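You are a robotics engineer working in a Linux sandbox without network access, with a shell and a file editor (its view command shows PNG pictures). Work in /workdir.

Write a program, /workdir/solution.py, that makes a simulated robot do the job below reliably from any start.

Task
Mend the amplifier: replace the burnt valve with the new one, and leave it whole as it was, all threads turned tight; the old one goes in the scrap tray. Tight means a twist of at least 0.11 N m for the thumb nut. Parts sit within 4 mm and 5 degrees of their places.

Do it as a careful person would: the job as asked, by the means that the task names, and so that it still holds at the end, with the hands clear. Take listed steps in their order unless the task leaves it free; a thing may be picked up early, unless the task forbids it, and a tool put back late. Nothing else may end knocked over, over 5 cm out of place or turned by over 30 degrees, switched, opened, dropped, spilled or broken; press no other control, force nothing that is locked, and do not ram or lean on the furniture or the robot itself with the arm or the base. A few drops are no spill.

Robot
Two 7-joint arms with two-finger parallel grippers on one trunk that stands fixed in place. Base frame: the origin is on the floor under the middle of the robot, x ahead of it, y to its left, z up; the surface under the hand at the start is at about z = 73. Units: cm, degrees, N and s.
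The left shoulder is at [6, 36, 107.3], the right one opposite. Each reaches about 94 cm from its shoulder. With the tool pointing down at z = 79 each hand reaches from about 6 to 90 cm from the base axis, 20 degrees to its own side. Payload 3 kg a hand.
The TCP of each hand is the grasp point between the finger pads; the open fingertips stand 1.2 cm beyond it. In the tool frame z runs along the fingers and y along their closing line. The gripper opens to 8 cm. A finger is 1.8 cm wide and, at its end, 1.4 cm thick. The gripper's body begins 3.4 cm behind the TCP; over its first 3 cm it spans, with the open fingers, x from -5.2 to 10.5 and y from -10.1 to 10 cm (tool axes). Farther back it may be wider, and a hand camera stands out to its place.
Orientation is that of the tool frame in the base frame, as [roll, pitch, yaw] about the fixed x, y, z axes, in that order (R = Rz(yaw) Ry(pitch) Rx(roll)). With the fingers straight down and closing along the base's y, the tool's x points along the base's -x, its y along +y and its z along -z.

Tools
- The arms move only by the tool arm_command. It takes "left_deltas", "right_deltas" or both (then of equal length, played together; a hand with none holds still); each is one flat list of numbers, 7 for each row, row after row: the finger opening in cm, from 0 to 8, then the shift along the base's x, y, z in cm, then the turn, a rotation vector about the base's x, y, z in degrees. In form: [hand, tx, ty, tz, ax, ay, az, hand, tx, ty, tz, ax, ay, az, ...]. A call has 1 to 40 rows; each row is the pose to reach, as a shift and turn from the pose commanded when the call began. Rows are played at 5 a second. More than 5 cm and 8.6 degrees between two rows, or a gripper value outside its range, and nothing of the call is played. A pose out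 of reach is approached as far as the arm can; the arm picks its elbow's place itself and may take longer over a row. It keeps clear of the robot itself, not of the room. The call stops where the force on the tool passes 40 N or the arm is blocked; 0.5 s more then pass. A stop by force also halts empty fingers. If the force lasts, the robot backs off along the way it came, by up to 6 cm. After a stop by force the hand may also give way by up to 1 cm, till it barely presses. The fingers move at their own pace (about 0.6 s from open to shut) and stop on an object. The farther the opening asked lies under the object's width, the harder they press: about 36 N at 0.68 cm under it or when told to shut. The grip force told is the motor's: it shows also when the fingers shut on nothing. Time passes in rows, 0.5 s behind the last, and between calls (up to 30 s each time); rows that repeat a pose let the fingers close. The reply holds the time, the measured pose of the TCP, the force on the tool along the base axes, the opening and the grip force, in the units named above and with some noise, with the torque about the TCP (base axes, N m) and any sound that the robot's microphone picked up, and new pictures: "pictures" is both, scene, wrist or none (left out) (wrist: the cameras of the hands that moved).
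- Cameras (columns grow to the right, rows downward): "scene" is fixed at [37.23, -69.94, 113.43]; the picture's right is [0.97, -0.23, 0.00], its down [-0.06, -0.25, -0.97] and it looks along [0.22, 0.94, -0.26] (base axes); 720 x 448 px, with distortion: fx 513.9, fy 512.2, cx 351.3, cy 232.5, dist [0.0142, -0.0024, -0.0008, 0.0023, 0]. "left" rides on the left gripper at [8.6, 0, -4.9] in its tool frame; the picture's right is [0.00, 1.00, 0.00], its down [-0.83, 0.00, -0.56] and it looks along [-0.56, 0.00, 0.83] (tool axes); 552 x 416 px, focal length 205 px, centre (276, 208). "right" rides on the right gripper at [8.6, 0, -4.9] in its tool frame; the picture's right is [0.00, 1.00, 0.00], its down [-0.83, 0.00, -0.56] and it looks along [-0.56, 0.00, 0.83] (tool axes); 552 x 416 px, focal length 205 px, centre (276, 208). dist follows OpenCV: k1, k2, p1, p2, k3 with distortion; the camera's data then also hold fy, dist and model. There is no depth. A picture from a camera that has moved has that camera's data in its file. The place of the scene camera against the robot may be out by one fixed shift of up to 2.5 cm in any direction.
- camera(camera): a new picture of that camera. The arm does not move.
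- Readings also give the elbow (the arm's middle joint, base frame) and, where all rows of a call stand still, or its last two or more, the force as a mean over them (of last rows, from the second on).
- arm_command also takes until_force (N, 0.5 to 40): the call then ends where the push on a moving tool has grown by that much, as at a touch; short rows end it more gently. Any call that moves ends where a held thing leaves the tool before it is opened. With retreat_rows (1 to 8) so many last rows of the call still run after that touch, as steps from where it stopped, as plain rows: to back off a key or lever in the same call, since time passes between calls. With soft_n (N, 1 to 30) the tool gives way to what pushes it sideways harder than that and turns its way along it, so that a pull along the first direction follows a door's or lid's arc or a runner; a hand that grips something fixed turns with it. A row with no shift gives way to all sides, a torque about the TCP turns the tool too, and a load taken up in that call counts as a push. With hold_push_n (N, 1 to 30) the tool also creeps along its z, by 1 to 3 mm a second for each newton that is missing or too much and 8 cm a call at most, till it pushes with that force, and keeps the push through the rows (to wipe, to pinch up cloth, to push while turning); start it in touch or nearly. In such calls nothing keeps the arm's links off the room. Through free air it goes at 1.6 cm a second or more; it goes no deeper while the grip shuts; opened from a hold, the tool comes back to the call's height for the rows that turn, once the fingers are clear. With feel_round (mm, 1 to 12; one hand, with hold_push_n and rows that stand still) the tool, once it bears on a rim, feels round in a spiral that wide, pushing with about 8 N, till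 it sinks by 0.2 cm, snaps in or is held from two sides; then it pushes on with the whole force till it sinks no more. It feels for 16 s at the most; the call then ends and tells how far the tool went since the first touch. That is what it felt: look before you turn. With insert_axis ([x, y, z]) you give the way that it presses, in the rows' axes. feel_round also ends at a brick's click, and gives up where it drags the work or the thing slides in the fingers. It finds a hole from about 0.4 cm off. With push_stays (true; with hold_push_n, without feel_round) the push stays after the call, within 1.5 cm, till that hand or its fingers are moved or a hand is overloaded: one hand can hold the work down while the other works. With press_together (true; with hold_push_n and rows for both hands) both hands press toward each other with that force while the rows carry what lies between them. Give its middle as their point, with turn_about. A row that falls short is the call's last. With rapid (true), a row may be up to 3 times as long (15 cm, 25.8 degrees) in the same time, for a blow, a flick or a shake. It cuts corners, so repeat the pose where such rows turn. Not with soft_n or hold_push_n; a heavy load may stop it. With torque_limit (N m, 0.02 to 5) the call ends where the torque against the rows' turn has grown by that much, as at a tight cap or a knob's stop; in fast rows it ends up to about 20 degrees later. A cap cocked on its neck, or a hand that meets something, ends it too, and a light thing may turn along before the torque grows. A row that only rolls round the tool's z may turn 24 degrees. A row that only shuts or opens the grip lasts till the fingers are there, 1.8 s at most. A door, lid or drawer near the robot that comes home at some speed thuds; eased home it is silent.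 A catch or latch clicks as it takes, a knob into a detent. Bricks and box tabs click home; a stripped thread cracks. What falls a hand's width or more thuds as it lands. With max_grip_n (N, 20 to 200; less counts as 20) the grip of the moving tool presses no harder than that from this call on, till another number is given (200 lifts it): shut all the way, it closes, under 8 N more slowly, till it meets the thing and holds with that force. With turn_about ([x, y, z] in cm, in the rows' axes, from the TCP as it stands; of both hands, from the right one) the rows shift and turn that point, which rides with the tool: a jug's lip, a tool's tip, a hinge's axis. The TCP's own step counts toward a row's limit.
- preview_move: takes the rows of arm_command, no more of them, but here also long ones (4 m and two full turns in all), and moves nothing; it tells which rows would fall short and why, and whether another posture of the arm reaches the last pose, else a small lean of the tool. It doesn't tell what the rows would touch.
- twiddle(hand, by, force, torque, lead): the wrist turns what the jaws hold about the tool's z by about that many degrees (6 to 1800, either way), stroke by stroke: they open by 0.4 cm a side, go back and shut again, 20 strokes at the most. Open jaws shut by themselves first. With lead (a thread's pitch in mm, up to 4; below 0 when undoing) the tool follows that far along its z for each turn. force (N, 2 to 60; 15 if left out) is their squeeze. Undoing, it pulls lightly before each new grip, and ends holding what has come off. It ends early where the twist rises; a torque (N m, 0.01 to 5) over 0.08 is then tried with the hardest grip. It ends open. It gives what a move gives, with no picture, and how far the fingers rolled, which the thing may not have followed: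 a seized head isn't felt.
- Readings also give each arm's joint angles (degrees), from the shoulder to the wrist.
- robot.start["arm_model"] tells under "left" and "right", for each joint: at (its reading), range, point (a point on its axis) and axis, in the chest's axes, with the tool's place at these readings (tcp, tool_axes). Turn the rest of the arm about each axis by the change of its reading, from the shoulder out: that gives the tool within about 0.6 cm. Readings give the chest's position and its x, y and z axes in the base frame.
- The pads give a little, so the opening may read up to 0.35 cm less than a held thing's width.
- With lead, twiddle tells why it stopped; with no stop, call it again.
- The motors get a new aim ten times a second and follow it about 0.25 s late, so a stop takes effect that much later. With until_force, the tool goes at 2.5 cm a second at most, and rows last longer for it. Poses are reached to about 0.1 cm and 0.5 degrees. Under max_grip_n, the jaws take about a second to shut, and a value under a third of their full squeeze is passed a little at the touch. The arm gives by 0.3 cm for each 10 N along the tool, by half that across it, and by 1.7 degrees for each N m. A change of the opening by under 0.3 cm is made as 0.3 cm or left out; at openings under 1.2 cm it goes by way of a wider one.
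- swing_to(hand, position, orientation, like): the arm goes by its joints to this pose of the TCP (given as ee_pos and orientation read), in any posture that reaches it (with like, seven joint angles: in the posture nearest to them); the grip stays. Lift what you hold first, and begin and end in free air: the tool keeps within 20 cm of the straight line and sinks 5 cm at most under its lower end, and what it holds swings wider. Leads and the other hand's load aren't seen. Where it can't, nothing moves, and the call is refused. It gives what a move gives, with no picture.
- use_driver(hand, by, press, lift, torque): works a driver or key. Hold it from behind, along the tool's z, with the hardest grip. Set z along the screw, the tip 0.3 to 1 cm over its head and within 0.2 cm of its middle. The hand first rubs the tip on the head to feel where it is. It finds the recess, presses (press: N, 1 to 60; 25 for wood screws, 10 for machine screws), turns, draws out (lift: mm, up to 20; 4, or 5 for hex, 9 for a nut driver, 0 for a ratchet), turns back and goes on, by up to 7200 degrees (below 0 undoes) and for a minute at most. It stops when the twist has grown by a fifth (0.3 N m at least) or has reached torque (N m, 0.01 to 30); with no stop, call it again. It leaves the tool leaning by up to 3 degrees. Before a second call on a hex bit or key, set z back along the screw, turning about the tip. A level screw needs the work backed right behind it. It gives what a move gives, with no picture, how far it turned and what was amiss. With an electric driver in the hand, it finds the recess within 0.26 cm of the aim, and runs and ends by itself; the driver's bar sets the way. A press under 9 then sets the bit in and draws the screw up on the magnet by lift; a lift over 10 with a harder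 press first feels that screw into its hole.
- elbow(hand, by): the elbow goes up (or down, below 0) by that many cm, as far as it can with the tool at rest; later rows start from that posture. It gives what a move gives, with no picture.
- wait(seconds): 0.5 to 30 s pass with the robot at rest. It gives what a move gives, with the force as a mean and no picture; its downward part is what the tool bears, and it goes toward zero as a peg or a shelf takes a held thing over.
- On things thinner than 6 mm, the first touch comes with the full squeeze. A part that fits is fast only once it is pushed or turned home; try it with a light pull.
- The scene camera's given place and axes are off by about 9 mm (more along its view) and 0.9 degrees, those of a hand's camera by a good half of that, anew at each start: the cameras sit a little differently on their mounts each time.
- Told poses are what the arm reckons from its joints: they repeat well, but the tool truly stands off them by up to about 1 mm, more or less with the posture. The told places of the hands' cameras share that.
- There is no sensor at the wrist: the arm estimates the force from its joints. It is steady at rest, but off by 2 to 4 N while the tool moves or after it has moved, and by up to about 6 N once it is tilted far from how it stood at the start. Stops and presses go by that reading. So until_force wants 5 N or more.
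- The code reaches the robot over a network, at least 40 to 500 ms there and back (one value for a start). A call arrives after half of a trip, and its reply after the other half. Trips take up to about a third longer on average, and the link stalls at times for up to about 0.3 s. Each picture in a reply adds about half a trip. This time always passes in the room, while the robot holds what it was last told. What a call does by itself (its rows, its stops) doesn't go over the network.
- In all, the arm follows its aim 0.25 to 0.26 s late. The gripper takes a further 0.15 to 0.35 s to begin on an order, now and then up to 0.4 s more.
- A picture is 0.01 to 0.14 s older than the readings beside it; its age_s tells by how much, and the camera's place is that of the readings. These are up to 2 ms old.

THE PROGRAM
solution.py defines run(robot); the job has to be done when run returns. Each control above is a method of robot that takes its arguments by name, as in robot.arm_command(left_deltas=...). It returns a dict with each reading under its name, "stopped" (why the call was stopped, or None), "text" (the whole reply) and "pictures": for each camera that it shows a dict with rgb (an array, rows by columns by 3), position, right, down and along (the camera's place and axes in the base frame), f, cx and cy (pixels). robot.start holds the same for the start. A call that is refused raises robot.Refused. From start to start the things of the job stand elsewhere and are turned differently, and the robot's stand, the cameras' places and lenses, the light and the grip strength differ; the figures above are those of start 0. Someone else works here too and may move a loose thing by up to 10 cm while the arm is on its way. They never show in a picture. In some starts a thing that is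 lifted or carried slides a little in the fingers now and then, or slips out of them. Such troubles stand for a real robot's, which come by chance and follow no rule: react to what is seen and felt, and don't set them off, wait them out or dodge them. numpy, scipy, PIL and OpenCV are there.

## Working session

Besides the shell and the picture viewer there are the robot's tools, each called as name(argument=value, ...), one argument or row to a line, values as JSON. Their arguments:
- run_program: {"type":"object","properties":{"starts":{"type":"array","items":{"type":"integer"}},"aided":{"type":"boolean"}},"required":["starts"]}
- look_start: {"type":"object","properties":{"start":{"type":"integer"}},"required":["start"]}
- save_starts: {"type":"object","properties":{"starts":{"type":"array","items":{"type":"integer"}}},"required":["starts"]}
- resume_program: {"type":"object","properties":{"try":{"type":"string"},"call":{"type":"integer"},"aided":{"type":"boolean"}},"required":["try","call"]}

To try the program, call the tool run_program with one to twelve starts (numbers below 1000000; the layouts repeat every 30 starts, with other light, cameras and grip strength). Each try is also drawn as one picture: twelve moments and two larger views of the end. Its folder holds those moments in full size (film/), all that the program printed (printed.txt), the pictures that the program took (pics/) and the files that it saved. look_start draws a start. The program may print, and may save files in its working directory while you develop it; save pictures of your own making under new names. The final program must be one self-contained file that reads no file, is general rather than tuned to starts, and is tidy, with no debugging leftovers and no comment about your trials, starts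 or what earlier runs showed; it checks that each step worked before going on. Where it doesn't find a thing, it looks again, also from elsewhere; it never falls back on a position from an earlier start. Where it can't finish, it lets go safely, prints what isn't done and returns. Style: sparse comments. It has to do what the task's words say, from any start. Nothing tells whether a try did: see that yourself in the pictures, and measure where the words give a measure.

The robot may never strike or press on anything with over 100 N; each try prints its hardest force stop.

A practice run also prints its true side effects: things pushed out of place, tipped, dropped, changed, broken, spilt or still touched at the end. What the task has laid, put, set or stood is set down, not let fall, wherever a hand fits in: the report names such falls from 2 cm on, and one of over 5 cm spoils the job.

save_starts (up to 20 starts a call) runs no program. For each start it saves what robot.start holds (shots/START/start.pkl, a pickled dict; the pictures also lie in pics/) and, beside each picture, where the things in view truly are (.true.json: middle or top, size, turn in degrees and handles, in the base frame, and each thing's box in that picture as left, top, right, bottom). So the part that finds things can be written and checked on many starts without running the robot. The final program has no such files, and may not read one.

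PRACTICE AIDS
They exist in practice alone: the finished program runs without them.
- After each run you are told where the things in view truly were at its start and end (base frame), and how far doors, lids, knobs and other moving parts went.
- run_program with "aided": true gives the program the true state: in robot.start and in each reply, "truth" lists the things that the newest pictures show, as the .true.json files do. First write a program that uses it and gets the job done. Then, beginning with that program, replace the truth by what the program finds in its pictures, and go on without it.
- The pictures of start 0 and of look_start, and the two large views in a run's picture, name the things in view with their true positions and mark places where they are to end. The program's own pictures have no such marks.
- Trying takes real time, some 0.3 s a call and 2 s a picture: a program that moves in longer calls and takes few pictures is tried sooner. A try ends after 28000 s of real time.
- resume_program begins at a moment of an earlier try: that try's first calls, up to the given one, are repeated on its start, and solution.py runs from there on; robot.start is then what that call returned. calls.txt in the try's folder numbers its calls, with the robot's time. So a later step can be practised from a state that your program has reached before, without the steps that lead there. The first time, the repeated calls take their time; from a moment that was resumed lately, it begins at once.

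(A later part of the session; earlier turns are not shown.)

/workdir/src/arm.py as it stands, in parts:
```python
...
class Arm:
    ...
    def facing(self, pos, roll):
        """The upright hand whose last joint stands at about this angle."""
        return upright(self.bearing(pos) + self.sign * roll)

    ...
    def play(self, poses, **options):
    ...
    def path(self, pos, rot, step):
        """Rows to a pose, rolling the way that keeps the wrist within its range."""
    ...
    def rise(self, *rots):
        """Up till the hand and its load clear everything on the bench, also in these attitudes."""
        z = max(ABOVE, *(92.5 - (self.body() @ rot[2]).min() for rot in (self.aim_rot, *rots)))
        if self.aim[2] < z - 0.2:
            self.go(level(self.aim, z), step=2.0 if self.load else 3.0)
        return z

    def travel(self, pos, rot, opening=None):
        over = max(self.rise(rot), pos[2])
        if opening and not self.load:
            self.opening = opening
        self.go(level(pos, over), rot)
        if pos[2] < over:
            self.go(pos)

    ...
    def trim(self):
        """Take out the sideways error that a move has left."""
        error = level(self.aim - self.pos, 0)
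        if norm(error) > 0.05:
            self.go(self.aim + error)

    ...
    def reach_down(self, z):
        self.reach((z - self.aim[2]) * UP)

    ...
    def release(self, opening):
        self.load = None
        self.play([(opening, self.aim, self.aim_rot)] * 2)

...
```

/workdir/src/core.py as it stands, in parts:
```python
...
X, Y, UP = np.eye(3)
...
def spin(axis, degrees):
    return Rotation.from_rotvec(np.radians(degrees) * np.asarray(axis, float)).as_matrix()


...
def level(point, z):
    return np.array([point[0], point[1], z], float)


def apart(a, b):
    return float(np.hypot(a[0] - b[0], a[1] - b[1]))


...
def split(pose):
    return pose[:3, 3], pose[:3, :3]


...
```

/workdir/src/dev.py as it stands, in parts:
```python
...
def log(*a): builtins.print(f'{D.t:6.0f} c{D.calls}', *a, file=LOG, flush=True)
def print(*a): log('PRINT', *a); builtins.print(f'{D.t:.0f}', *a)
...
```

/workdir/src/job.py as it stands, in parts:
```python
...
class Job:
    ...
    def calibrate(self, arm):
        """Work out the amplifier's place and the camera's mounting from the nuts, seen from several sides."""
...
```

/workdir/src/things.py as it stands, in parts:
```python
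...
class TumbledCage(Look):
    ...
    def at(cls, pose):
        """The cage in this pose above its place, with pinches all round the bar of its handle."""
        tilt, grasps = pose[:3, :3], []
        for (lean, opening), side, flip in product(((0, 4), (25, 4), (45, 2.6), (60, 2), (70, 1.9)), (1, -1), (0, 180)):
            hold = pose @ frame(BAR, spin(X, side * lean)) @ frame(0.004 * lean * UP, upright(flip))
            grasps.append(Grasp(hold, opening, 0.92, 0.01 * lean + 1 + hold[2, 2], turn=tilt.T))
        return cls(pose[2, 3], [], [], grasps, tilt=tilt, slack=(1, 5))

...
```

```bash
cd /workdir && cat src/dev.py; cat lg.py; cat rs.py; cat b.sh; head -c 1500 runs/040_start32/log.txt; ls runs/040_start32
```

```text
# ---- development logging ----
import json, time, traceback, builtins, pickle, sys
LOG = open('log.txt', 'w'); META = open('meta.jsonl', 'w')
class D: t = 0.0; n = 0; truth = []; calls = 0; job = None; pv = 0; step = -1
def log(*a): builtins.print(f'{D.t:6.0f} c{D.calls}', *a, file=LOG, flush=True)
def print(*a): log('PRINT', *a); builtins.print(f'{D.t:.0f}', *a)
def r1(x, k=2): return np.round(np.array(x, float), k).tolist()
def tru(name, p):
    name = {'new valve': 'valve'}.get(name, name)
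    T = [t for t in D.truth if t['name'] == name and 'centre' in t]
    return min(T, key=lambda t: norm(np.array(t['centre']) - p)) if T else None
class Spy:
    def __init__(s, robot):
        s.r = robot; s.start = dict(robot.start); s.Refused = robot.Refused
        if 'STATES' in globals():
            P = dict(rgb=np.zeros((8, 8, 3), np.uint8), position=np.zeros(3), right=X, down=Y, along=UP); s.start['pictures'] = dict(left=P, right=P)
    def __getattr__(s, name):
        def call(**k):
            D.calls += 1
            try: r = getattr(s.r, name)(**k)
            except s.Refused as e: log('REFUSED', name, str(e)[:200]); raise
            D.t = r.get('time_s', D.t)
            side = k.get('hand') or ('left' if 'left_deltas' in k else 'right')
            heard = [l for l in r['text'].split('\n') if l.startswith('heard')]
            if heard: log('  ', heard)
            D.grip = r.get(side + '_gripper_force')
            if r.get('stopped'): log('   stop', side, r.get(side + '_ee_pos'), r['stopped'][r['stopped'].find(':') + 2:][:70].replace('the force on the tool changed by as much as was asked; the commanded p', 'touch'))
            if name == 'twiddle': log('   twiddle', r['text'][r['text'].find('fingers rolled'):].replace('\n', '; ')[:150], r[side + '_ee_pos'])
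            if name == 'preview_move' and (D.pv < 2 or 'every row' not in r['text']): D.pv += 1; log('   preview', r['text'][:130].replace('\n', '; '), sorted(r) if D.pv == 1 else '')
            if name in ('swing_to',): log('   ', name, k)
            if name == 'camera':
                D.n += 1; D.truth = r.get('truth', [])
                A = getattr(D.job, k['camera'], None)
                if A:
                    f = sys._getframe(1); tag = []
                    while f and len(tag) < 3:
                        if f.f_code.co_name not in ('look', 'w', 'call'): tag.append(f.f_code.co_name)
                        f = f.f_back
                    builtins.print(json.dumps(dict(n=D.n, call=D.calls, tag='<'.join(tag), side=A.side, pos=A.pos.tolist(), rot=A.rot.tolist(), gap=A.gap, mount=A.mount.tolist(),
                        amp=A.amp and [*A.amp.xy, A.amp.yaw], load=A.load and A.load.part.name, lpose=A.load and A.load.pose.tolist(), fitted=[p.fitted for p in D.job.nuts + [D.job.cage]], truth=D.truth)), file=META, flush=True)
            return r
        return call
def wrap_fn(cls, name, after=None, before=None):
    old = getattr(cls, name)
    def w(self, *a, **k):
        try: before and before(self, *a, **k)
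        except Exception as e: log('LOGBUG', name, repr(e))
        out = old(self, *a, **k)
        try: after and after(self, out, *a, **k)
        except Exception as e: log('LOGBUG', name, repr(e))
        return out
    setattr(cls, name, w)
def lname(look): return next((k for k, v in globals().items() if v is look), '?')
def said(name, seen):
    if not seen: return 'none'
    t = tru(name, seen.pos)
    s = f'{lname(seen.look)} {r1(seen.pos)} yaw {seen.place.yaw:.1f} share {seen.share:.2f}'
    return s + (f" | err {r1(seen.pos[:2] - t['centre'][:2])} z {t['centre'][2]} yaw {t['yaw']} tilt {t['tilt']}" if t else '')
NAMES = dict(CAGE='valve cage', DAMPER='valve damper', TRAY='scrap tray', VALVE='valve', BURNT='burnt valve')
def parts(j): return j.nuts + [j.cage, j.damper, j.burnt, j.valve, j.tray]
def pl(p): return p and [*map(float, p.xy), p.yaw]
def state(j):
    S = dict(call=D.calls, t=D.t, step=D.step, socket=j.socket, arms=[[A.mount.tolist(), pl(A.amp), A.opening] for A in (j.left, j.right)],
             parts=[[p.fitted, None if p.near is None else list(map(float, p.near)), pl(p.berth), float(p.yaw), p.astray] for p in parts(j)])
    with open('state.jsonl', 'a') as f: f.write(json.dumps(S) + '\n')
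def restore(j, S):
    P = lambda x: x and Place(x, x[2])
    j.socket = S['socket']; D.step = S['step'] - 1
    for A, (m, a, o) in zip((j.left, j.right), S['arms']): A.mount, A.amp, A.opening = np.array(m), P(a), o
    for p, (f, n, b, y, *a) in zip(parts(j), S['parts']): p.fitted, p.near, p.berth, p.yaw, p.astray = f, n and np.array(n), P(b), y, a[0] if a else p is j.cage and 'ASTRAY' in globals()
    steps = j.steps()[S['step']:]; j.steps = lambda: steps
def at_step(j, step, *w):
    D.step += 1; log('STEP', D.step, *[getattr(x, 'name', getattr(x, 'side', '')) for x in w]); state(j)
wrap_fn(Job, 'attempt', before=at_step)
wrap_fn(Job, 'settle', after=lambda j, o: state(j))
wrap_fn(Job, 'calibrate', after=lambda j, o, A: log('  mount', r1(A.mount), 'amp', r1([*A.amp.xy, A.amp.yaw]), (tru('valve cage', 0) or {}).get('centre')))
wrap_fn(Job, 'find', after=lambda j, o, p: log(f'  #{D.n} find', o[0].side, said(p.name, o[2])))
wrap_fn(Job, 'find_fallen_cage', after=lambda j, o: log(f'  #{D.n} fallen', o[0].side, said('valve cage', o[2]), 'tilt', r1(o[2].pose[:3, 2])))
wrap_fn(Job, 'drag_clear', after=lambda j, o, p, A, *a: log('  dragged', p.name, r1(A.pos), r1(p.near)))
wrap_fn(Job, 'inspect', after=lambda j, o, *a: log(f'  #{D.n} inspect', [L is o.look for L in RESTING_NUTS].index(True), said('thumb nut', o)))
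wrap_fn(Job, 'free_place', after=lambda j, o, A, l, *a: log(f'  #{D.n} berth', r1(o.xy, 1), o.yaw))
wrap_fn(Sighting, 'again', after=lambda s, o, v: log(f'  #{D.n} again', said(NAMES.get(lname(s.look), 'thumb nut'), o)))
def after_hold(j, o, A):
    l = A.load
    if not l or not l.look.slack: return
    t = tru(l.part.name, A.pos)
    ang = lambda P: round(float(np.degrees(np.arctan2(P[0, 2], -P[2, 2]))), 1)
    log(f'  #{D.n} hold', 'SLID' if o else '', 'pose', r1(l.pose[:3, 3]), ang(l.pose), 'now', D.held is not None and (r1((inv(A.pose) @ D.held)[:3, 3]), ang(inv(A.pose) @ D.held)),
        *(['| true', r1(A.rot.T @ (t['centre'] - A.pos)), 'tilt', t['tilt']] if t else []))
wrap_fn(TumbledCage, 'held', after=lambda s, o, v, p: (setattr(D, 'held', o), log('  swing', r1(Rotation.from_matrix((inv(p) @ o)[:3, :3]).as_rotvec(degrees=True)), 'up', r1(o[:3, 2]), r1(cage_likeness(v, o[None, :3, 3], o[None, :3, :3])))))
wrap_fn(CageLook, 'held', after=lambda s, o, v, p: setattr(D, 'held', o))
wrap_fn(Look, 'held', after=lambda s, o, v, p: setattr(D, 'held', o))
wrap_fn(Job, 'check_hold', after=after_hold)
def after_move(A, o, *a, **k):
    if not o and differ(A.pose, frame(A.aim, A.aim_rot), 0.3, 1.2): log('   resid', A.side, r1(A.pos - A.aim), r1(Rotation.from_matrix(A.rot @ A.aim_rot.T).as_rotvec(degrees=True), 1), r1(A.aim, 0), 'q7', A.roll)
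wrap_fn(Arm, 'move', after=after_move)
wrap_fn(Arm, 'touch', after=lambda A, o, *a, **k: o is None and sys._getframe(2).f_code.co_name not in ('unscrew',) and log('   no touch', r1(A.pos)))
wrap_fn(Arm, 'release', before=lambda A, o: sys._getframe(2).f_code.co_name == 'grip' and log('  bad grip', A.gap))
wrap_fn(Arm, 'grip', after=lambda A, o, l: log('  grip', A.side, l.part.name, A.gap, D.grip, r1(A.pos), 'handy' if l.grasp.handy else (r1(l.grasp.pose[:3, 3], 1), 'z', r1(A.rot[:, 2]), 'turn', round(np.degrees(Rotation.from_matrix(l.grasp.turn).magnitude())))))
_search = search
def search(view, marks, *a, **k):
    out = _search(view, marks, *a, **k)
    f = sys._getframe(1).f_code.co_name
    if f in ('check_amp', 'rough_amp'): log(f'  #{D.n}', f, r1(out[0].xy - a[0][:2]), round(out[0].yaw, 1), 'alike', round(out[1], 2))
    return out
_run = run
def run(robot):
    init = Job.__init__
    def new(self, r):
        D.job = self; init(self, r)
        if 'STATES' in globals():
            S = STATES[min(STATES, key=lambda t: abs(t - r.start['time_s']))]; D.calls = S['call']; D.t = r.start['time_s']; restore(self, S)
    Job.__init__ = new
    try: (globals().get('experiment') or _run)(Spy(robot))
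    except Exception: log(traceback.format_exc()); builtins.print(traceback.format_exc()[-150:])
    log('END', 'cpu', round(time.process_time()))
# python3 lg.py RUN -> notable lines of each start's log
import sys,glob,re
for d in sorted(glob.glob(f'runs/{sys.argv[1]}_start*'),key=lambda d:int(d.split('start')[1])):
    L=open(d+'/log.txt').read().splitlines(); print('==',d[5:])
    step=''
    for l in L:
        if 'STEP' in l: step=l.split('STEP')[1].split()[0]
        k=any(w in l for w in ('PRINT','SLID','REFUSED','Traceback','Error','crack','bad grip','LOGBUG','swing_to','END','thud')) and 'preview' not in l or ('inspect' in l and 'inspect 0' not in l) or ('stop' in l and 'touch' not in l and 'twist' not in l and 'sank' not in l and 'left the' not in l and 'preview' not in l)
        if k: print(f'[{step}]',re.sub(r'\s+',' ',l)[:170])
# python3 rs.py RUN:CALL [RUN:CALL ...] [extra.py] -> builds dev solution resuming from the logged state(s); picked by sim time
import sys,json,os,re
out={}; extra=''
for a in sys.argv[1:]:
    if a.endswith('.py'): extra=open(a).read(); continue
    run,call=a.split(':')
    S=[s for s in map(json.loads,open(f'runs/{run}/state.jsonl')) if s['call']==int(call)][-1]
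    t=S.get('t') or float([l for l in open(f'runs/{run}/log.txt') if f' c{call} STEP' in l][0].split()[0])
    out[t]=S
open('v/state.py','w').write('\nSTATES = '+repr(out)+'\n'+extra)
os.system('./b.sh dev v/state.py')
#!/bin/sh
# ./b.sh -> final ; ./b.sh dev [extra.py] -> with logging
cd /workdir; cat src/core.py src/room.py src/see.py src/things.py src/arm.py src/job.py > solution.py
if [ "$1" = dev ]; then cat src/dev.py $2 >> solution.py; fi
python3 -m py_compile solution.py && wc -l solution.py
     0 c0 STEP 0 left
     4 c3   #1 rough_amp [-3.87, 3.81] 0.0 alike 0.88
    17 c15   mount [0.38, -3.91, -9.3, 0.4, 0.21, 0.17] amp [58.57, 9.02, -0.08] [58.6, 9.0, 85.5]
    17 c15 STEP 1 right
    26 c18   #8 rough_amp [-3.2, 4.0] -0.6 alike 0.86
    38 c30   mount [-0.02, -4.6, -9.74, 0.62, -0.16, 0.5] amp [58.55, 9.08, 0.34] [58.6, 9.0, 85.5]
    38 c30 STEP 2 thumb nut
    43 c33    preview every row is in reach ['every row is in reach', 'pictures', 'stopped', 'text', 'truth']
    43 c33   #15 berth [47.7, -13.4] 45.0
    45 c35   #16 check_amp [-0.04, 0.04] -0.1 alike 0.79
   121 c54   grip right thumb nut 1.85 35.2 [61.41, 0.31, 90.81] handy
   134 c61    stop right [47.62, -13.42, 74.66] touch
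   137 c63 STEP 3 thumb nut
   141 c67    preview every row is in reach 
   141 c68   #18 berth [42.1, -15.0] 45.0
   143 c70   #19 check_amp [0.09, -0.14] 0.2 alike 0.79
   219 c89   grip right thumb nut 1.89 35.3 [55.84, 0.26, 90.84] handy
   233 c96    stop right [42.12, -15.01, 74.42] the force on the tool passed its limit at 40 N (the readings are from 
   236 c98 STEP 4 thumb nut
   242 c103   #21 berth [47.6, 31.5] -45.0
   244 c105   #22 check_amp [0.0, -0.02] -0.1 alike 0.79
   322 c123   grip left thumb nut 1.85 35.0 [61.39, 17.8, 90.77] handy
   334 c130    stop left [47.58, 31.44, 74.38] touch
   337 c132 STEP 5 thumb nut
   341 c137   #24 berth [42.0, 31.5] -45.0
   344 c139   #25 check_amp [0.15, -0.02] -0.1 alike 0.77
   421 c157   grip left thumb nut 1.85 35.calls.txt
film
film.png
log.txt
meta.jsonl
pics
printed.txt
solution.py
state.jsonl
```

```bash
cd /workdir && awk '/STEP 12/,0' runs/040_start32/log.txt | cut -c1-230 | head -70; grep -h -A3 twiddle runs/040_start*/log.txt | grep -v "STEP\|^--\|check_amp\|END\|PRINT" | cut -c1-220 | head -120
```

```text
   758 c357 STEP 12 thumb nut
   761 c359   #61 check_amp [0.11, 0.06] -0.2 alike 0.76
   764 c361   #62 find left ANY_NUT [41.7, 31.48, 73.8] yaw 0.0 share 1.00 | err [-0.3, -0.02] z 73.6 yaw -77.0 tilt 0
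   774 c368   #64 inspect 0 NUT [42.0, 31.43, 73.88] yaw 0.0 share 0.70 | err [0.0, -0.07] z 73.6 yaw -77.0 tilt 0
   780 c373   #65 again NUT [42.04, 31.42, 73.88] yaw 0.0 share 0.93 | err [0.04, -0.08] z 73.6 yaw -77.0 tilt 0
   782 c375   #66 again NUT [42.03, 31.45, 73.88] yaw 0.0 share 0.98 | err [0.03, -0.05] z 73.6 yaw -77.0 tilt 0
   787 c378   grip left thumb nut 1.89 34.8 [41.99, 31.41, 74.38] handy
   797 c385   #67 hold  pose [0.0, 0.0, 0.54] 0.0 now ([0.1, 0.01, 0.76], 0.7) | true [0.09, 0.02, 1.06] tilt 0
   799 c386    stop left [55.78, 17.82, 91.16] touch
   805 c387    stop left [55.77, 17.82, 91.14] it sank and bears again, or is held from two sides; the commanded pose
   805 c387 PRINT Setback: a thumb nut did not find its stud
   821 c395    stop left [42.03, 31.4, 75.18] touch
   828 c400   #68 check_amp [0.13, 0.02] -0.2 alike 0.76
   830 c402   #69 find left ANY_NUT [41.83, 31.31, 73.8] yaw 0.0 share 1.00 | err [-0.27, -0.09] z 73.6 yaw -71.0 tilt 0
   841 c409   #71 inspect 0 NUT [42.13, 31.36, 73.88] yaw 0.0 share 0.72 | err [0.03, -0.04] z 73.6 yaw -71.0 tilt 0
   847 c414   #72 again NUT [42.21, 31.33, 73.88] yaw 0.0 share 0.96 | err [0.11, -0.07] z 73.6 yaw -71.0 tilt 0
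   849 c416   #73 again NUT [42.24, 31.34, 73.88] yaw 0.0 share 0.97 | err [0.14, -0.06] z 73.6 yaw -71.0 tilt 0
   853 c418   grip left thumb nut 1.85 35.3 [42.2, 31.36, 74.37] handy
   862 c425   #74 hold  pose [0.0, 0.0, 0.54] 0.0 now ([0.1, 0.01, 0.39], 0.7) | true [0.07, -0.0, 0.69] tilt 0
   867 c427    stop left [55.8, 17.79, 90.8] touch
   954 c444    stop left [55.76, 17.81, 90.35] he twist at the wrist rose to the torque asked for
   954 c444    twiddle fingers rolled: 1.0; strokes: 2; stopped: the twist at the wrist rose to the torque asked for [55.76, 17.81, 90.35]
   960 c448    stop left [55.72, 17.88, 91.46] touch
   961 c449 STEP 13 thumb nut
   963 c451   #75 check_amp [0.1, 0.02] -0.2 alike 0.76
   965 c453   #76 find left ANY_NUT [47.43, 31.28, 73.8] yaw 0.0 share 1.00 | err [-0.17, -0.22] z 73.6 yaw -82.0 tilt 0
   975 c460   #78 inspect 0 NUT [47.63, 31.43, 73.88] yaw 0.0 share 0.71 | err [0.03, -0.07] z 73.6 yaw -82.0 tilt 0
   980 c465   #79 again NUT [47.69, 31.41, 73.88] yaw 0.0 share 0.97 | err [0.09, -0.09] z 73.6 yaw -82.0 tilt 0
   982 c467   #80 again NUT [47.75, 31.38, 73.88] yaw 0.0 share 0.96 | err [0.15, -0.12] z 73.6 yaw -82.0 tilt 0
   987 c470   grip left thumb nut 1.89 35.1 [47.72, 31.43, 74.42] handy
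   996 c477   #81 hold  pose [0.0, 0.0, 0.54] 0.0 now ([0.13, 0.01, 0.38], 0.9) | true [0.04, 0.05, 0.77] tilt 0
  1000 c479    stop left [61.4, 17.79, 90.81] touch
  1087 c496    stop left [61.33, 17.82, 90.35] he twist at the wrist rose to the torque asked for
  1087 c496    twiddle fingers rolled: 2.0; strokes: 2; stopped: the twist at the wrist rose to the torque asked for [61.33, 17.82, 90.35]
  1092 c500    stop left [61.42, 17.81, 91.48] touch
  1094 c501 STEP 14 thumb nut
  1100 c504   #82 check_amp [0.02, -0.09] -0.7 alike 0.7
  1102 c506   #83 find right ANY_NUT [41.74, -15.42, 73.8] yaw 0.0 share 1.00 | err [-0.36, -0.32] z 73.6 yaw -89.0 tilt 0
  1111 c513   #85 inspect 0 NUT [41.94, -15.37, 73.88] yaw 0.0 share 0.75 | err [-0.16, -0.27] z 73.6 yaw -89.0 tilt 0
  1116 c518   #86 again NUT [41.94, -15.41, 73.88] yaw 0.0 share 0.97 | err [-0.16, -0.31] z 73.6 yaw -89.0 tilt 0
  1117 c520   #87 again NUT [41.87, -15.52, 73.88] yaw 0.0 share 0.98 | err [-0.23, -0.42] z 73.6 yaw -89.0 tilt 0
  1121 c522   grip right thumb nut 1.85 35.1 [41.95, -15.42, 74.41] handy
  1131 c529   #88 hold  pose [0.0, 0.0, 0.54] 0.0 now ([-0.02, -0.04, 0.73], 0.6) | true [-0.23, 0.11, 0.7] tilt 0
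  1134 c530    stop right [55.85, 0.29, 91.21] touch
  1138 c531    stop right [55.68, -0.01, 90.69] it sank and bears again, or is held from two sides; the commanded pose
  1227 c548    stop right [55.84, 0.15, 90.29] he twist at the wrist rose to the torque asked for
  1227 c548    twiddle fingers rolled: 2.0; strokes: 2; stopped: the twist at the wrist rose to the torque asked for [55.84, 0.15, 90.29]
  1232 c552    stop right [55.82, 0.31, 91.19] touch
  1234 c553 PRINT Setback: a thumb nut is not on its stud
  1241 c558   #89 check_amp [-0.05, -0.04] -1.5 alike 0.65
  1242 c560   #90 check_amp [-0.11, -0.32] 0.5 alike 0.65
  1244 c562   #91 check_amp [0.11, 0.32] -1.1 alike 0.65
  1245 c564   #92 check_amp [-0.04, 0.02] -1.3 alike 0.65
  1246 c566   #93 find right ANY_NUT [55.51, -0.13, 89.7] yaw 0.0 share 1.00 | err [-0.19, -0.33] z 89.5 yaw -110.0 tilt 0
  1252 c570   #95 inspect 0 NUT [55.61, -0.03, 89.78] yaw 0.0 share 0.69 | err [-0.09, -0.23] z 89.5 yaw -110.0 tilt 0
  1254 c573   #96 again NUT [55.58, -0.14, 89.78] yaw 0.0 share 0.95 | err [-0.12, -0.34] z 89.5 yaw -110.0 tilt 0
  1256 c575   #97 again NUT [55.53, -0.24, 89.78] yaw 0.0 share 0.99 | err [-0.17, -0.44] z 89.5 yaw -110.0 tilt 0
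  1259 c577   grip right thumb nut 1.87 35.2 [55.62, -0.08, 90.34] handy
  1261 c578    stop right [55.67, -0.19, 92.87] the held thing left the tool; the commanded pose is now the measured o
  1261 c578 PRINT Setback: the thumb nut slipped out of the fingers
  1270 c584   #98 check_amp [-0.02, 0.06] -1.5 alike 0.65
  1272 c586   #99 find right ANY_NUT [55.31, 0.05, 89.7] yaw 0.0 share 1.00 | err [-0.39, -0.15] z 89.5 yaw -110.0 tilt 0
  1278 c590   #101 inspect 0 NUT [55.61, -0.05, 89.78] yaw 0.0 share 0.69 | err [-0.09, -0.25] z 89.5 yaw -110.0 tilt 0
  1280 c593   #102 again NUT [55.57, -0.12, 89.78] yaw 0.0 share 1.00 | err [-0.13, -0.32] z 89.5 yaw -110.0 tilt 0
  1281 c595   #103 again NUT [55.52, -0.24, 89.78] yaw 0.0 share 0.99 | err [-0.18, -0.44] z 89.5 yaw -110.0 tilt 0
  1286 c598   grip right thumb nut 1.87 34.9 [55.55, -0.19, 90.26] handy
  1287 c599    stop right [55.66, -0.19, 92.91] the held thing left the tool; the commanded pose is now the measured o
  1287 c599 PRINT Setback: the thumb nut slipped out of the fingers
  1297 c605   #104 check_amp [0.0, 0.04] -1.5 alike 0.66
  1298 c607   #105 find right ANY_NUT [55.49, -0.14, 89.7] yaw 0.0 share 1.00 | err [-0.21, -0.34] z 89.5 yaw -110.0 tilt 0
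   858 c385    twiddle fingers rolled: 2.0; strokes: 2; stopped: the twist at the wrist rose to the torque asked for [60.79, 27.77, 90.34]
   864 c389    stop left [60.76, 27.86, 91.45] touch
   988 c436    twiddle fingers rolled: 2.0; strokes: 2; stopped: the twist at the wrist rose to the torque asked for [66.35, 27.81, 90.28]
   994 c440    stop left [66.36, 27.79, 91.45] touch
  1153 c509    twiddle fingers rolled: 2.0; strokes: 2; stopped: the twist at the wrist rose to the torque asked for [60.79, 10.2, 90.35]
  1158 c513    stop right [60.85, 10.21, 91.44] touch
  1282 c559    twiddle fingers rolled: 2.0; strokes: 2; stopped: the twist at the wrist rose to the torque asked for [66.44, 10.23, 90.28]
  1288 c563    stop right [66.44, 10.18, 91.44] touch
   954 c444    twiddle fingers rolled: 1.0; strokes: 2; stopped: the twist at the wrist rose to the torque asked for [55.76, 17.81, 90.35]
   960 c448    stop left [55.72, 17.88, 91.46] touch
  1087 c496    twiddle fingers rolled: 2.0; strokes: 2; stopped: the twist at the wrist rose to the torque asked for [61.33, 17.82, 90.35]
  1092 c500    stop left [61.42, 17.81, 91.48] touch
  1227 c548    twiddle fingers rolled: 2.0; strokes: 2; stopped: the twist at the wrist rose to the torque asked for [55.84, 0.15, 90.29]
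  1232 c552    stop right [55.82, 0.31, 91.19] touch
   953 c396    twiddle fingers rolled: 1.0; strokes: 2; stopped: the twist at the wrist rose to the torque asked for [55.68, 17.83, 90.28]
   959 c400    stop left [55.77, 17.84, 91.41] touch
  1093 c447    twiddle fingers rolled: 2.0; strokes: 2; stopped: the twist at the wrist rose to the torque asked for [61.36, 17.78, 90.3]
  1099 c451    stop left [61.33, 17.86, 91.4] touch
  1241 c499    twiddle fingers rolled: 12.0; strokes: 2; stopped: the twist at the wrist rose to the torque asked for [55.74, 0.28, 90.33]
  1248 c503    stop right [55.84, 0.21, 91.44] touch
  1382 c551    twiddle fingers rolled: 2.0; strokes: 2; stopped: the twist at the wrist rose to the torque asked for [61.34, 0.26, 90.36]
  1389 c555    stop right [61.43, 0.22, 91.44] touch
   949 c378    twiddle fingers rolled: 2.0; strokes: 2; stopped: the twist at the wrist rose to the torque asked for [55.76, 17.81, 90.3]
   956 c382    stop left [55.85, 17.78, 91.42] touch
  1095 c429    twiddle fingers rolled: 2.0; strokes: 2; stopped: the twist at the wrist rose to the torque asked for [61.4, 17.78, 90.31]
  1102 c433    stop left [61.39, 17.77, 91.38] touch
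  1248 c480    twiddle fingers rolled: 22.0; strokes: 2; stopped: the twist at the wrist rose to the torque asked for [55.85, 0.17, 90.32]
  1255 c484    stop right [55.92, 0.11, 91.44] touch
  1393 c531    twiddle fingers rolled: 17.0; strokes: 2; stopped: the twist at the wrist rose to the torque asked for [61.43, 0.14, 90.29]
  1400 c535    stop right [61.41, 0.14, 91.42] touch
   952 c443    twiddle fingers rolled: 1.0; strokes: 2; stopped: the twist at the wrist rose to the torque asked for [55.72, 17.9, 90.34]
   958 c447    stop left [55.81, 17.94, 91.42] touch
  1085 c494    twiddle fingers rolled: 1.0; strokes: 2; stopped: the twist at the wrist rose to the torque asked for [61.33, 17.94, 90.37]
  1091 c498    stop left [61.42, 17.93, 91.41] touch
  1223 c545    twiddle fingers rolled: 2.0; strokes: 2; stopped: the twist at the wrist rose to the torque asked for [55.8, 0.21, 90.37]
  1229 c549    stop right [55.77, 0.21, 91.45] touch
  1353 c596    twiddle fingers rolled: 2.0; strokes: 2; stopped: the twist at the wrist rose to the torque asked for [61.43, 0.24, 90.33]
  1360 c600    stop right [61.38, 0.23, 91.44] touch
   961 c401    twiddle fingers rolled: 2.0; strokes: 2; stopped: the twist at the wrist rose to the torque asked for [55.76, 27.79, 90.32]
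   968 c405    stop left [55.77, 27.82, 91.4] touch
  1099 c451    twiddle fingers rolled: 2.0; strokes: 2; stopped: the twist at the wrist rose to the torque asked for [61.42, 27.79, 90.31]
  1106 c455    stop left [61.32, 27.82, 91.42] touch
  1247 c504    twiddle fingers rolled: 2.0; strokes: 2; stopped: the twist at the wrist rose to the torque asked for [55.84, 10.18, 90.31]
  1254 c508    stop right [55.8, 10.17, 91.42] touch
  1388 c554    twiddle fingers rolled: 9.0; strokes: 2; stopped: the twist at the wrist rose to the torque asked for [61.43, 10.18, 90.28]
  1395 c558    stop right [61.47, 10.12, 91.44] touch
   884 c409    twiddle fingers rolled: 1.0; strokes: 2; stopped: the twist at the wrist rose to the torque asked for [55.82, 17.77, 90.34]
   890 c413    stop left [55.82, 17.78, 91.42] touch
  1015 c460    twiddle fingers rolled: 1.0; strokes: 2; stopped: the twist at the wrist rose to the torque asked for [61.37, 17.8, 90.33]
  1020 c464    stop left [61.46, 17.78, 91.4] touch
  1156 c513    twiddle fingers rolled: 2.0; strokes: 2; stopped: the twist at the wrist rose to the torque asked for [55.7, 0.25, 90.27]
  1161 c517    stop right [55.79, 0.22, 91.44] touch
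  1302 c580    twiddle fingers rolled: 9.0; strokes: 2; stopped: the twist at the wrist rose to the torque asked for [61.37, 0.26, 90.31]
  1308 c584    stop right [61.39, 0.17, 91.43] touch
   920 c387    twiddle fingers rolled: 2.0; strokes: 2; stopped: the twist at the wrist rose to the torque asked for [55.78, 12.83, 90.27]
   927 c391    stop left [55.81, 12.9, 91.48] touch
  1056 c437    twiddle fingers rolled: 2.0; strokes: 2; stopped: the twist at the wrist rose to the torque asked for [61.47, 12.79, 90.28]
  1063 c441    stop left [61.39, 12.81, 91.47] touch
  1200 c489    twiddle fingers rolled: 2.0; strokes: 2; stopped: the twist at the wrist rose to the torque asked for [55.71, -4.81, 90.31]
  1206 c493    stop right [55.81, -4.74, 91.43] touch
  1342 c541    twiddle fingers rolled: 2.0; strokes: 2; stopped: the twist at the wrist rose to the torque asked for [61.41, -4.73, 90.24]
  1348 c545    stop right [61.36, -4.78, 91.42] touch
   924 c405    twiddle fingers rolled: 2.0; strokes: 2; stopped: the twist at the wrist rose to the torque asked for [55.7, 12.84, 90.31]
   930 c409    stop left [55.82, 12.79, 91.43] touch
  1064 c455    twiddle fingers rolled: 2.0; strokes: 2; stopped: the twist at the wrist rose to the torque asked for [61.39, 12.79, 90.27]
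  1070 c459    stop left [61.39, 12.85, 91.41] touch
  1206 c507    twiddle fingers rolled: 0.0; strokes: 2; stopped: the twist at the wrist rose to the torque asked for [55.75, -4.77, 90.37]
  1212 c511    stop right [55.81, -4.72, 91.47] touch
  1347 c557    twiddle fingers rolled: 2.0; strokes: 2; stopped: the twist at the wrist rose to the torque asked for [61.44, -4.71, 90.33]
  1353 c561    stop right [61.38, -4.78, 91.48] touch
  1014 c403    twiddle fingers rolled: 22.0; strokes: 2; stopped: the twist at the wrist rose to the torque asked for [65.8, 7.79, 90.34]
  1021 c407    stop left [65.84, 7.84, 91.43] touch
  1161 c454    twiddle fingers rolled: 1.0; strokes: 2; stopped: the twist at the wrist rose to the torque asked for [71.37, 7.9, 90.28]
  1168 c458    stop left [71.38, 7.82, 91.46] touch
  1319 c507    twiddle fingers rolled: 2.0; strokes: 2; stopped: the twist at the wrist rose to the torque asked for [65.75, -9.84, 90.29]
  1326 c511    stop right [65.8, -9.84, 91.45] touch
  1464 c559    twiddle fingers rolled: 8.0; strokes: 2; stopped: the twist at the wrist rose to the torque asked for [71.36, -9.83, 90.35]
  1472 c563    stop right [71.4, -9.83, 91.43] touch
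  1000 c476    twiddle fingers rolled: 23.0; strokes: 2; stopped: the twist at the wrist rose to the torque asked for [55.83, 17.84, 90.36]
  1006 c480    stop left [55.87, 17.8, 91.45] touch
  1136 c527    twiddle fingers rolled: 2.0; strokes: 2; stopped: the twist at the wrist rose to the torque asked for [61.5, 17.79, 90.35]
  1141 c531    stop left [61.5, 17.83, 91.49] touch
  1280 c580    twiddle fingers rolled: 0.0; strokes: 2; stopped: the twist at the wrist rose to the torque asked for [55.82, 0.27, 90.24]
  1286 c584    stop right [55.85, 0.13, 91.44] touch
  1416 c630    twiddle fingers rolled: 17.0; strokes: 2; stopped: the twist at the wrist rose to the torque asked for [61.4, 0.19, 90.32]
  1422 c634    stop right [61.43, 0.16, 91.44] touch
   936 c421    twiddle fingers rolled: 1.0; strokes: 2; stopped: the twist at the wrist rose to the torque asked for [55.77, 17.8, 90.27]
   942 c425    stop left [55.82, 17.82, 91.46] touch
  1069 c471    twiddle fingers rolled: 2.0; strokes: 2; stopped: the twist at the wrist rose to the torque asked for [61.45, 17.72, 90.31]
  1076 c475    stop left [61.41, 17.87, 91.43] touch
  1210 c522    twiddle fingers rolled: 2.0; strokes: 2; stopped: the twist at the wrist rose to the torque asked for [55.85, 0.22, 90.35]
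  1216 c526    stop right [55.78, 0.21, 91.41] touch
  1347 c573    twiddle fingers rolled: 2.0; strokes: 2; stopped: the twist at the wrist rose to the torque asked for [61.36, 0.19, 90.27]
  1353 c577    stop right [61.41, 0.15, 91.42] touch
```

```bash
cd /workdir && cat > v/ny.py <<'E'
import json,sys,glob
for d in sorted(glob.glob(f'runs/{sys.argv[1]}_start*'),key=lambda d:int(d.split('start')[1])):
    M=[json.loads(l) for l in open(d+'/meta.jsonl')]
    m=M[-1]
    print(d[5:], [(round(t['centre'][0],1),round(t['centre'][1],1),t['centre'][2],t['yaw']) for t in m['truth'] if t['name']=='thumb nut'], [t['yaw'] for t in m['truth'] if 'cage' in t['name']])
print([t for t in m['truth'] if t['name']=='thumb nut'][0])
E
python3 v/ny.py 040; cat runs/040_start40/printed.txt | tail -20; awk '/STEP 14/,0' runs/040_start40/log.txt | cut -c1-200; tail -30 runs/040_start40/calls.txt | cut -c1-220
```

```text
040_start31 [(60.7, 27.8, 89.5, -104.0), (66.3, 27.8, 89.5, -106.0), (60.8, 10.2, 89.5, -96.0), (66.4, 10.2, 91.5, -84.0)] [-90.0]
040_start32 [(55.7, 17.8, 89.5, -104.0), (61.3, 17.8, 89.5, -112.0), (55.6, 0.2, 89.5, -110.0), (47.6, -13.5, 73.6, -98.0)] [-91.0]
040_start33 [(55.7, 17.8, 89.5, -108.0), (61.3, 17.9, 89.5, -110.0), (55.7, 0.2, 89.5, -107.0), (61.3, 0.2, 91.5, -85.0)] [-89.0]
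040_start34 [(55.8, 17.8, 89.5, -110.0), (61.4, 17.8, 89.5, -114.0), (55.8, 0.2, 89.5, -115.0), (61.3, 0.2, 91.6, -77.0)] [-90.0]
040_start35 [(55.8, 17.8, 89.5, -115.0), (61.4, 17.8, 89.5, -107.0), (55.8, 0.2, 89.5, -105.0), (61.3, 0.1, 91.5, -90.0)] [-90.0]
040_start36 [(55.7, 27.8, 89.5, -108.0), (61.3, 27.8, 89.5, -103.0), (55.8, 10.2, 89.5, -99.0), (61.4, 10.2, 91.5, -86.0)] [-90.0]
040_start37 [(55.8, 17.8, 89.5, -107.0), (61.4, 17.8, 89.5, -108.0), (55.7, 0.2, 89.5, -104.0), (61.4, 0.2, 91.5, -93.0)] [-90.0]
040_start38 [(55.8, 12.8, 89.5, -114.0), (61.4, 12.8, 89.5, -116.0), (55.8, -4.8, 89.5, -104.0), (61.4, -4.8, 91.5, -82.0)] [-90.0]
040_start39 [(55.8, 12.8, 89.5, -114.0), (61.4, 12.8, 89.5, -116.0), (55.8, -4.8, 89.5, -131.0), (61.4, -4.8, 91.6, -76.0)] [-90.0]
040_start40 [(65.8, 7.8, 89.5, -102.0), (71.4, 7.8, 89.5, -116.0), (65.8, -9.8, 89.5, -84.0), (71.4, -9.8, 91.6, -75.0)] [-90.0]
040_start41 [(55.8, 17.8, 89.5, -130.0), (61.4, 17.8, 89.5, -120.0), (55.8, 0.2, 89.5, -123.0), (61.3, 0.1, 91.5, -78.0)] [-90.0]
040_start42 [(55.7, 17.8, 89.5, -109.0), (61.3, 17.8, 89.5, -116.0), (55.8, 0.2, 89.5, -109.0), (61.4, 0.2, 91.6, -81.0)] [-90.0]
{'name': 'thumb nut', 'centre': [55.7, 17.8, 89.5], 'size': [2.0, 1.9, 1.3], 'yaw': -109.0, 'tilt': 0, 'foot_top_z': [88.9, 90.2]}
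1484 The amplifier is mended.
  1170 c459 STEP 14 thumb nut
  1177 c462   #76 check_amp [0.0, -0.08] 0.3 alike 0.75
  1180 c464   #77 find right ANY_NUT [50.32, -23.58, 73.8] yaw 0.0 share 1.00 | err [-0.18, -0.08] z 73.6 yaw -66.0 tilt 0
  1193 c471   #79 inspect 0 NUT [50.52, -23.53, 73.88] yaw 0.0 share 0.75 | err [0.02, -0.03] z 73.6 yaw -66.0 tilt 0
  1200 c476   #80 again NUT [50.57, -23.55, 73.88] yaw 0.0 share 0.93 | err [0.07, -0.05] z 73.6 yaw -66.0 tilt 0
  1202 c478   #81 again NUT [50.63, -23.52, 73.88] yaw 0.0 share 0.92 | err [0.13, -0.02] z 73.6 yaw -66.0 tilt 0
  1209 c481   grip right thumb nut 1.86 42.2 [50.54, -23.56, 74.48] handy
  1220 c488   #82 hold  pose [0.0, 0.0, 0.54] 0.0 now ([0.03, -0.0, 0.47], 0.4) | true [0.04, 0.03, 0.76] tilt 0
  1226 c490    stop right [65.78, -9.8, 90.85] touch
  1319 c507    stop right [65.75, -9.84, 90.29] he twist at the wrist rose to the torque asked for
  1319 c507    twiddle fingers rolled: 2.0; strokes: 2; stopped: the twist at the wrist rose to the torque asked for [65.75, -9.84, 90.29]
  1326 c511    stop right [65.8, -9.84, 91.45] touch
  1328 c512 STEP 15 thumb nut
  1330 c514   #83 check_amp [0.0, -0.1] 0.2 alike 0.75
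  1332 c516   #84 find right ANY_NUT [54.94, -26.42, 73.8] yaw 0.0 share 0.93 | err [0.34, -0.02] z 73.6 yaw -75.0 tilt 0
  1343 c523   #86 inspect 0 NUT [54.64, -26.47, 73.88] yaw 0.0 share 0.75 | err [0.04, -0.07] z 73.6 yaw -75.0 tilt 0
  1350 c528   #87 again NUT [54.61, -26.44, 73.88] yaw 0.0 share 0.93 | err [0.01, -0.04] z 73.6 yaw -75.0 tilt 0
  1352 c530   #88 again NUT [54.64, -26.45, 73.88] yaw 0.0 share 0.97 | err [0.04, -0.05] z 73.6 yaw -75.0 tilt 0
  1358 c533   grip right thumb nut 1.9 42.6 [54.57, -26.41, 74.39] handy
  1370 c540   #89 hold  pose [0.0, 0.0, 0.54] 0.0 now ([0.1, 0.01, 0.38], 0.1) | true [0.01, 0.07, 0.67] tilt 1
  1375 c542    stop right [71.37, -9.83, 90.77] touch
  1464 c559    stop right [71.36, -9.83, 90.35] he twist at the wrist rose to the torque asked for
  1464 c559    twiddle fingers rolled: 8.0; strokes: 2; stopped: the twist at the wrist rose to the torque asked for [71.36, -9.83, 90.35]
  1472 c563    stop right [71.4, -9.83, 91.43] touch
  1473 c564 STEP 16
  1484 c568 PRINT The amplifier is mended.
  1484 c568 END cpu 14
539 1369.9 s arm_command
540 1370.3 s camera
541 1371.8 s arm_command
542 1375.1 s arm_command
543 1376.7 s arm_command
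544 1378.0 s arm_command
545 1380.2 s arm_command
546 1386.7 s arm_command
547 1393.0 s arm_command
548 1399.4 s arm_command
549 1405.7 s arm_command
550 1412.1 s arm_command
551 1418.2 s arm_command
552 1424.4 s arm_command
553 1430.9 s arm_command
554 1437.3 s arm_command
555 1443.8 s arm_command
556 1447.5 s arm_command
557 1449.1 s arm_command
558 1451.4 s arm_command
559 1464.3 s twiddle
560 1466.1 s arm_command
561 1467.5 s arm_command
562 1469.4 s arm_command
563 1472.0 s arm_command
564 1473.4 s arm_command
565 1477.3 s wait
566 1478.5 s arm_command
567 1480.2 s arm_command
568 1483.6 s arm_command
```

```bash
cd /workdir && for s in 31 32 33 34 35 36 37 38 39 40 41 42; do echo -n "$s: "; grep "grip .* thumb nut" runs/040_start$s/log.txt | awk '{printf "%s/%s ", $4, $8}'; echo; done
cat > e14.py <<'E'

def experiment(robot):
    job = Job(robot)
    A = job.right
    job.calibrate(A); job.left.amp = A.amp
    axis = A.amp.at(*job.nuts[2].seat[:2])
    def tell(tag, n=3):
        r = robot.arm_command(right_deltas=[A.opening, 0, 0, 0, 0, 0, 0] * 3, pictures='wrist')
        T = [t for t in r['truth'] if t['name'] == 'thumb nut' and apart(t['centre'], axis) < 1]
        w = [robot.wait(seconds=1)['right_ft_torque'][2] for _ in range(n)]
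        log(tag, 'hand', round(r['right_orientation'][2], 1), 'nut', [(t['yaw'], t['centre'][2], t['size']) for t in T], 'grip', r['right_gripper_force'], r['right_finger_gap'], 'tz', r['right_ft_torque'][2], w)
    A.travel(level(axis, 92), A.facing(axis, 20), 2.8)
    A.trim(); A.reach_down(90.3)
    tell('open')
    base = A.aim_rot
    A.play([(0.5, A.aim, base)] * 3); tell('shut')
    def to(a): A.play(A.path(A.aim, spin(UP, a) @ base, 1) * 1 + [(A.opening, A.aim, spin(UP, a) @ base)])
    for a in (4, 8, 12, 20, 35, 50, 65, 80, 95, 110, 125, 110, 80, 50, 30, 20, 15, 10, 5, 0, -5, -10, -15, -20, -25, -30, -35, -40, -50, -60, -70, -80):
        to(a); tell(f'roll {a}')
    A.release(2.8); tell('open')
    A.rise()
E
./b.sh dev e14.py
```

```text
31: right/43.8 right/43.8 left/44.2 left/43.8 left/43.8 left/43.9 right/44.2 right/43.8 
32: right/35.2 right/35.3 left/35.0 left/35.0 left/34.8 left/35.3 left/35.1 right/35.1 right/35.2 right/34.9 right/35.0 right/35.4 right/34.7 right/34.7 right/35.1 right/35.0 
33: right/41.2 right/41.3 left/40.7 left/40.7 left/41.5 left/40.9 right/41.5 right/40.9 
34: right/31.0 right/30.4 left/30.9 left/30.6 left/31.4 left/30.9 right/31.2 right/30.5 
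35: right/37.1 right/36.9 left/37.5 left/37.0 left/36.9 left/36.9 right/36.8 right/37.2 
36: right/30.4 right/29.9 left/30.1 left/29.8 left/30.4 left/29.8 right/30.2 right/30.8 
37: right/37.9 right/37.5 left/38.8 left/38.3 left/37.9 left/38.2 right/37.9 right/37.8 
38: right/45.2 right/45.3 left/45.2 left/45.1 left/44.9 left/45.0 right/45.5 right/45.1 
39: right/40.6 right/41.3 left/41.0 left/40.8 left/41.2 left/41.0 right/41.1 right/41.1 
40: right/41.9 right/41.7 left/42.1 left/42.2 left/42.4 left/42.4 right/42.2 right/42.6 
41: right/39.1 right/38.8 left/39.2 left/38.8 left/38.8 left/39.1 left/38.9 right/38.9 right/38.9 
42: right/33.4 right/33.2 left/32.5 left/33.0 left/33.0 left/33.0 right/33.1 right/33.0 
1756 solution.py
```

run_program(
  starts=[40,31],
  aided=true,
)

```text
start 40: the program ran to its end; ended at 332 s after 194 calls; force stops 0; side effects: none; picture: runs/041_start40/film.png
truly, at the start (base frame, cm): valve cage middle [68.6, -1.0, 85.5], turned -90.0 degrees; valve middle [68.6, 0.2, 83.3], turned -90.0 degrees; valve middle [58.6, -19.1, 74.5], turned -177.0 degrees; thumb nut middle [65.8, 7.8, 89.5], turned -90.0 degrees; thumb nut middle [71.4, 7.8, 89.5], turned -90.0 degrees; thumb nut middle [65.8, -9.8, 89.5], turned -90.0 degrees; thumb nut middle [71.4, -9.8, 89.5], turned -90.0 degrees; burnt valve middle [68.6, -5.6, 83.3], turned -90.0 degrees; scrap top [78.3, -24.0, 73.4], turned -90.0 degrees; saddle box middle [62.1, 45.0, 73.8], turned -94.0 degrees; jack box middle [69.7, 44.8, 73.9], turned -87.0 degrees; covered pickup middle [66.8, -37.3, 74.2], turned -94.0 degrees; valve holder middle [65.3, -22.5, 73.9], turned -90.0 degrees; open-coil pickup middle [66.8, -44.5, 74.2], turned -87.0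 degrees; valve amp middle [71.2, -1.0, 81.4], turned -90.0 degrees
truly, at the end (base frame, cm): valve cage middle [68.6, -1.0, 85.5], turned -90.0 degrees; valve middle [58.6, -19.1, 74.5], turned -177.0 degrees; thumb nut middle [65.8, 7.8, 89.5], turned -90.0 degrees; thumb nut middle [71.4, 7.8, 89.5], turned -90.0 degrees; thumb nut middle [65.8, -9.8, 89.5], turned -122.0 degrees; thumb nut middle [71.4, -9.8, 89.5], turned -90.0 degrees; scrap top [78.3, -24.0, 73.4], turned -90.0 degrees; valve amp middle [71.1, -1.0, 81.4], turned -90.0 degrees; valve holder middle [65.3, -22.5, 73.9], turned -90.0 degrees; scrap tray middle [78.3, -24.0, 74.6], turned -90.0 degrees; covered pickup middle [66.8, -37.3, 74.2], turned -94.0 degrees; saddle box middle [62.1, 45.0, 73.8], turned -94.0 degrees; tailpiece middle [81.3, -38.0, 73.7], turned -93.0 degrees; brown parts box right front ear middle [45.4, 63.9, 73.1], turned to -0.0 degrees (shut 90.0, open 0.0); pick tin middle [62.3, 54.5, 73.8], turned -85.0 degrees; leaflet middle [98.4, 8.3, 86.3], turned -104.0 degrees
truly, parts that move: brown parts box right front ear turns from 90 (shut) to 0 (open) degrees: -0 at the start, -0 to -0 on the way, -0 at the end; brown parts box right side turns from 90 (shut) to 0 (open) degrees: 0 at the start, 0 to 0 on the way, 0 at the end

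start 31: the program ran to its end; ended at 267 s after 193 calls; force stops 0; side effects: none; picture: runs/041_start31/film.png
truly, at the start (base frame, cm): valve cage middle [63.6, 19.0, 85.5], turned -90.0 degrees; valve middle [63.6, 20.2, 83.3], turned -90.0 degrees; valve middle [47.7, -4.8, 74.6], turned 177.0 degrees; thumb nut middle [60.8, 27.8, 89.5], turned -90.0 degrees; thumb nut middle [66.4, 27.8, 89.5], turned -90.0 degrees; thumb nut middle [60.8, 10.2, 89.5], turned -90.0 degrees; thumb nut middle [66.4, 10.2, 89.5], turned -90.0 degrees; burnt valve middle [63.6, 14.4, 83.3], turned -90.0 degrees; scrap top [73.3, -4.0, 73.4], turned -90.0 degrees; covered pickup middle [61.8, -17.3, 74.2], turned -94.0 degrees; valve holder middle [60.3, -2.5, 73.9], turned -90.0 degrees; open-coil pickup middle [61.8, -24.5, 74.2], turned -87.0 degrees
truly, at the end (base frame, cm): valve cage middle [63.6, 19.0, 85.5], turned -90.0 degrees; valve middle [63.6, 20.2, 83.3], turned -90.0 degrees; valve middle [47.7, -4.8, 74.6], turned 177.0 degrees; thumb nut middle [60.8, 27.8, 89.5], turned -90.0 degrees; thumb nut middle [66.4, 27.8, 89.5], turned -90.0 degrees; thumb nut middle [60.8, 10.2, 89.5], turned -128.0 degrees; thumb nut middle [66.4, 10.2, 89.5], turned -90.0 degrees; burnt valve middle [63.6, 14.4, 83.3], turned -90.0 degrees; scrap top [73.3, -4.0, 73.4], turned -90.0 degrees; valve amp middle [66.2, 19.0, 81.4], turned -90.0 degrees; valve holder middle [60.3, -2.5, 73.9], turned -90.0 degrees; scrap tray middle [73.3, -4.0, 74.6], turned -90.0 degrees; covered pickup middle [61.8, -17.3, 74.2], turned -94.0 degrees; leaflet middle [92.8, 28.5, 86.3], turned -85.0 degrees; tailpiece middle [76.3, -18.0, 73.7], turned -93.0 degrees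; open-coil pickup middle [61.8, -24.5, 74.2], turned -87.0 degrees
```

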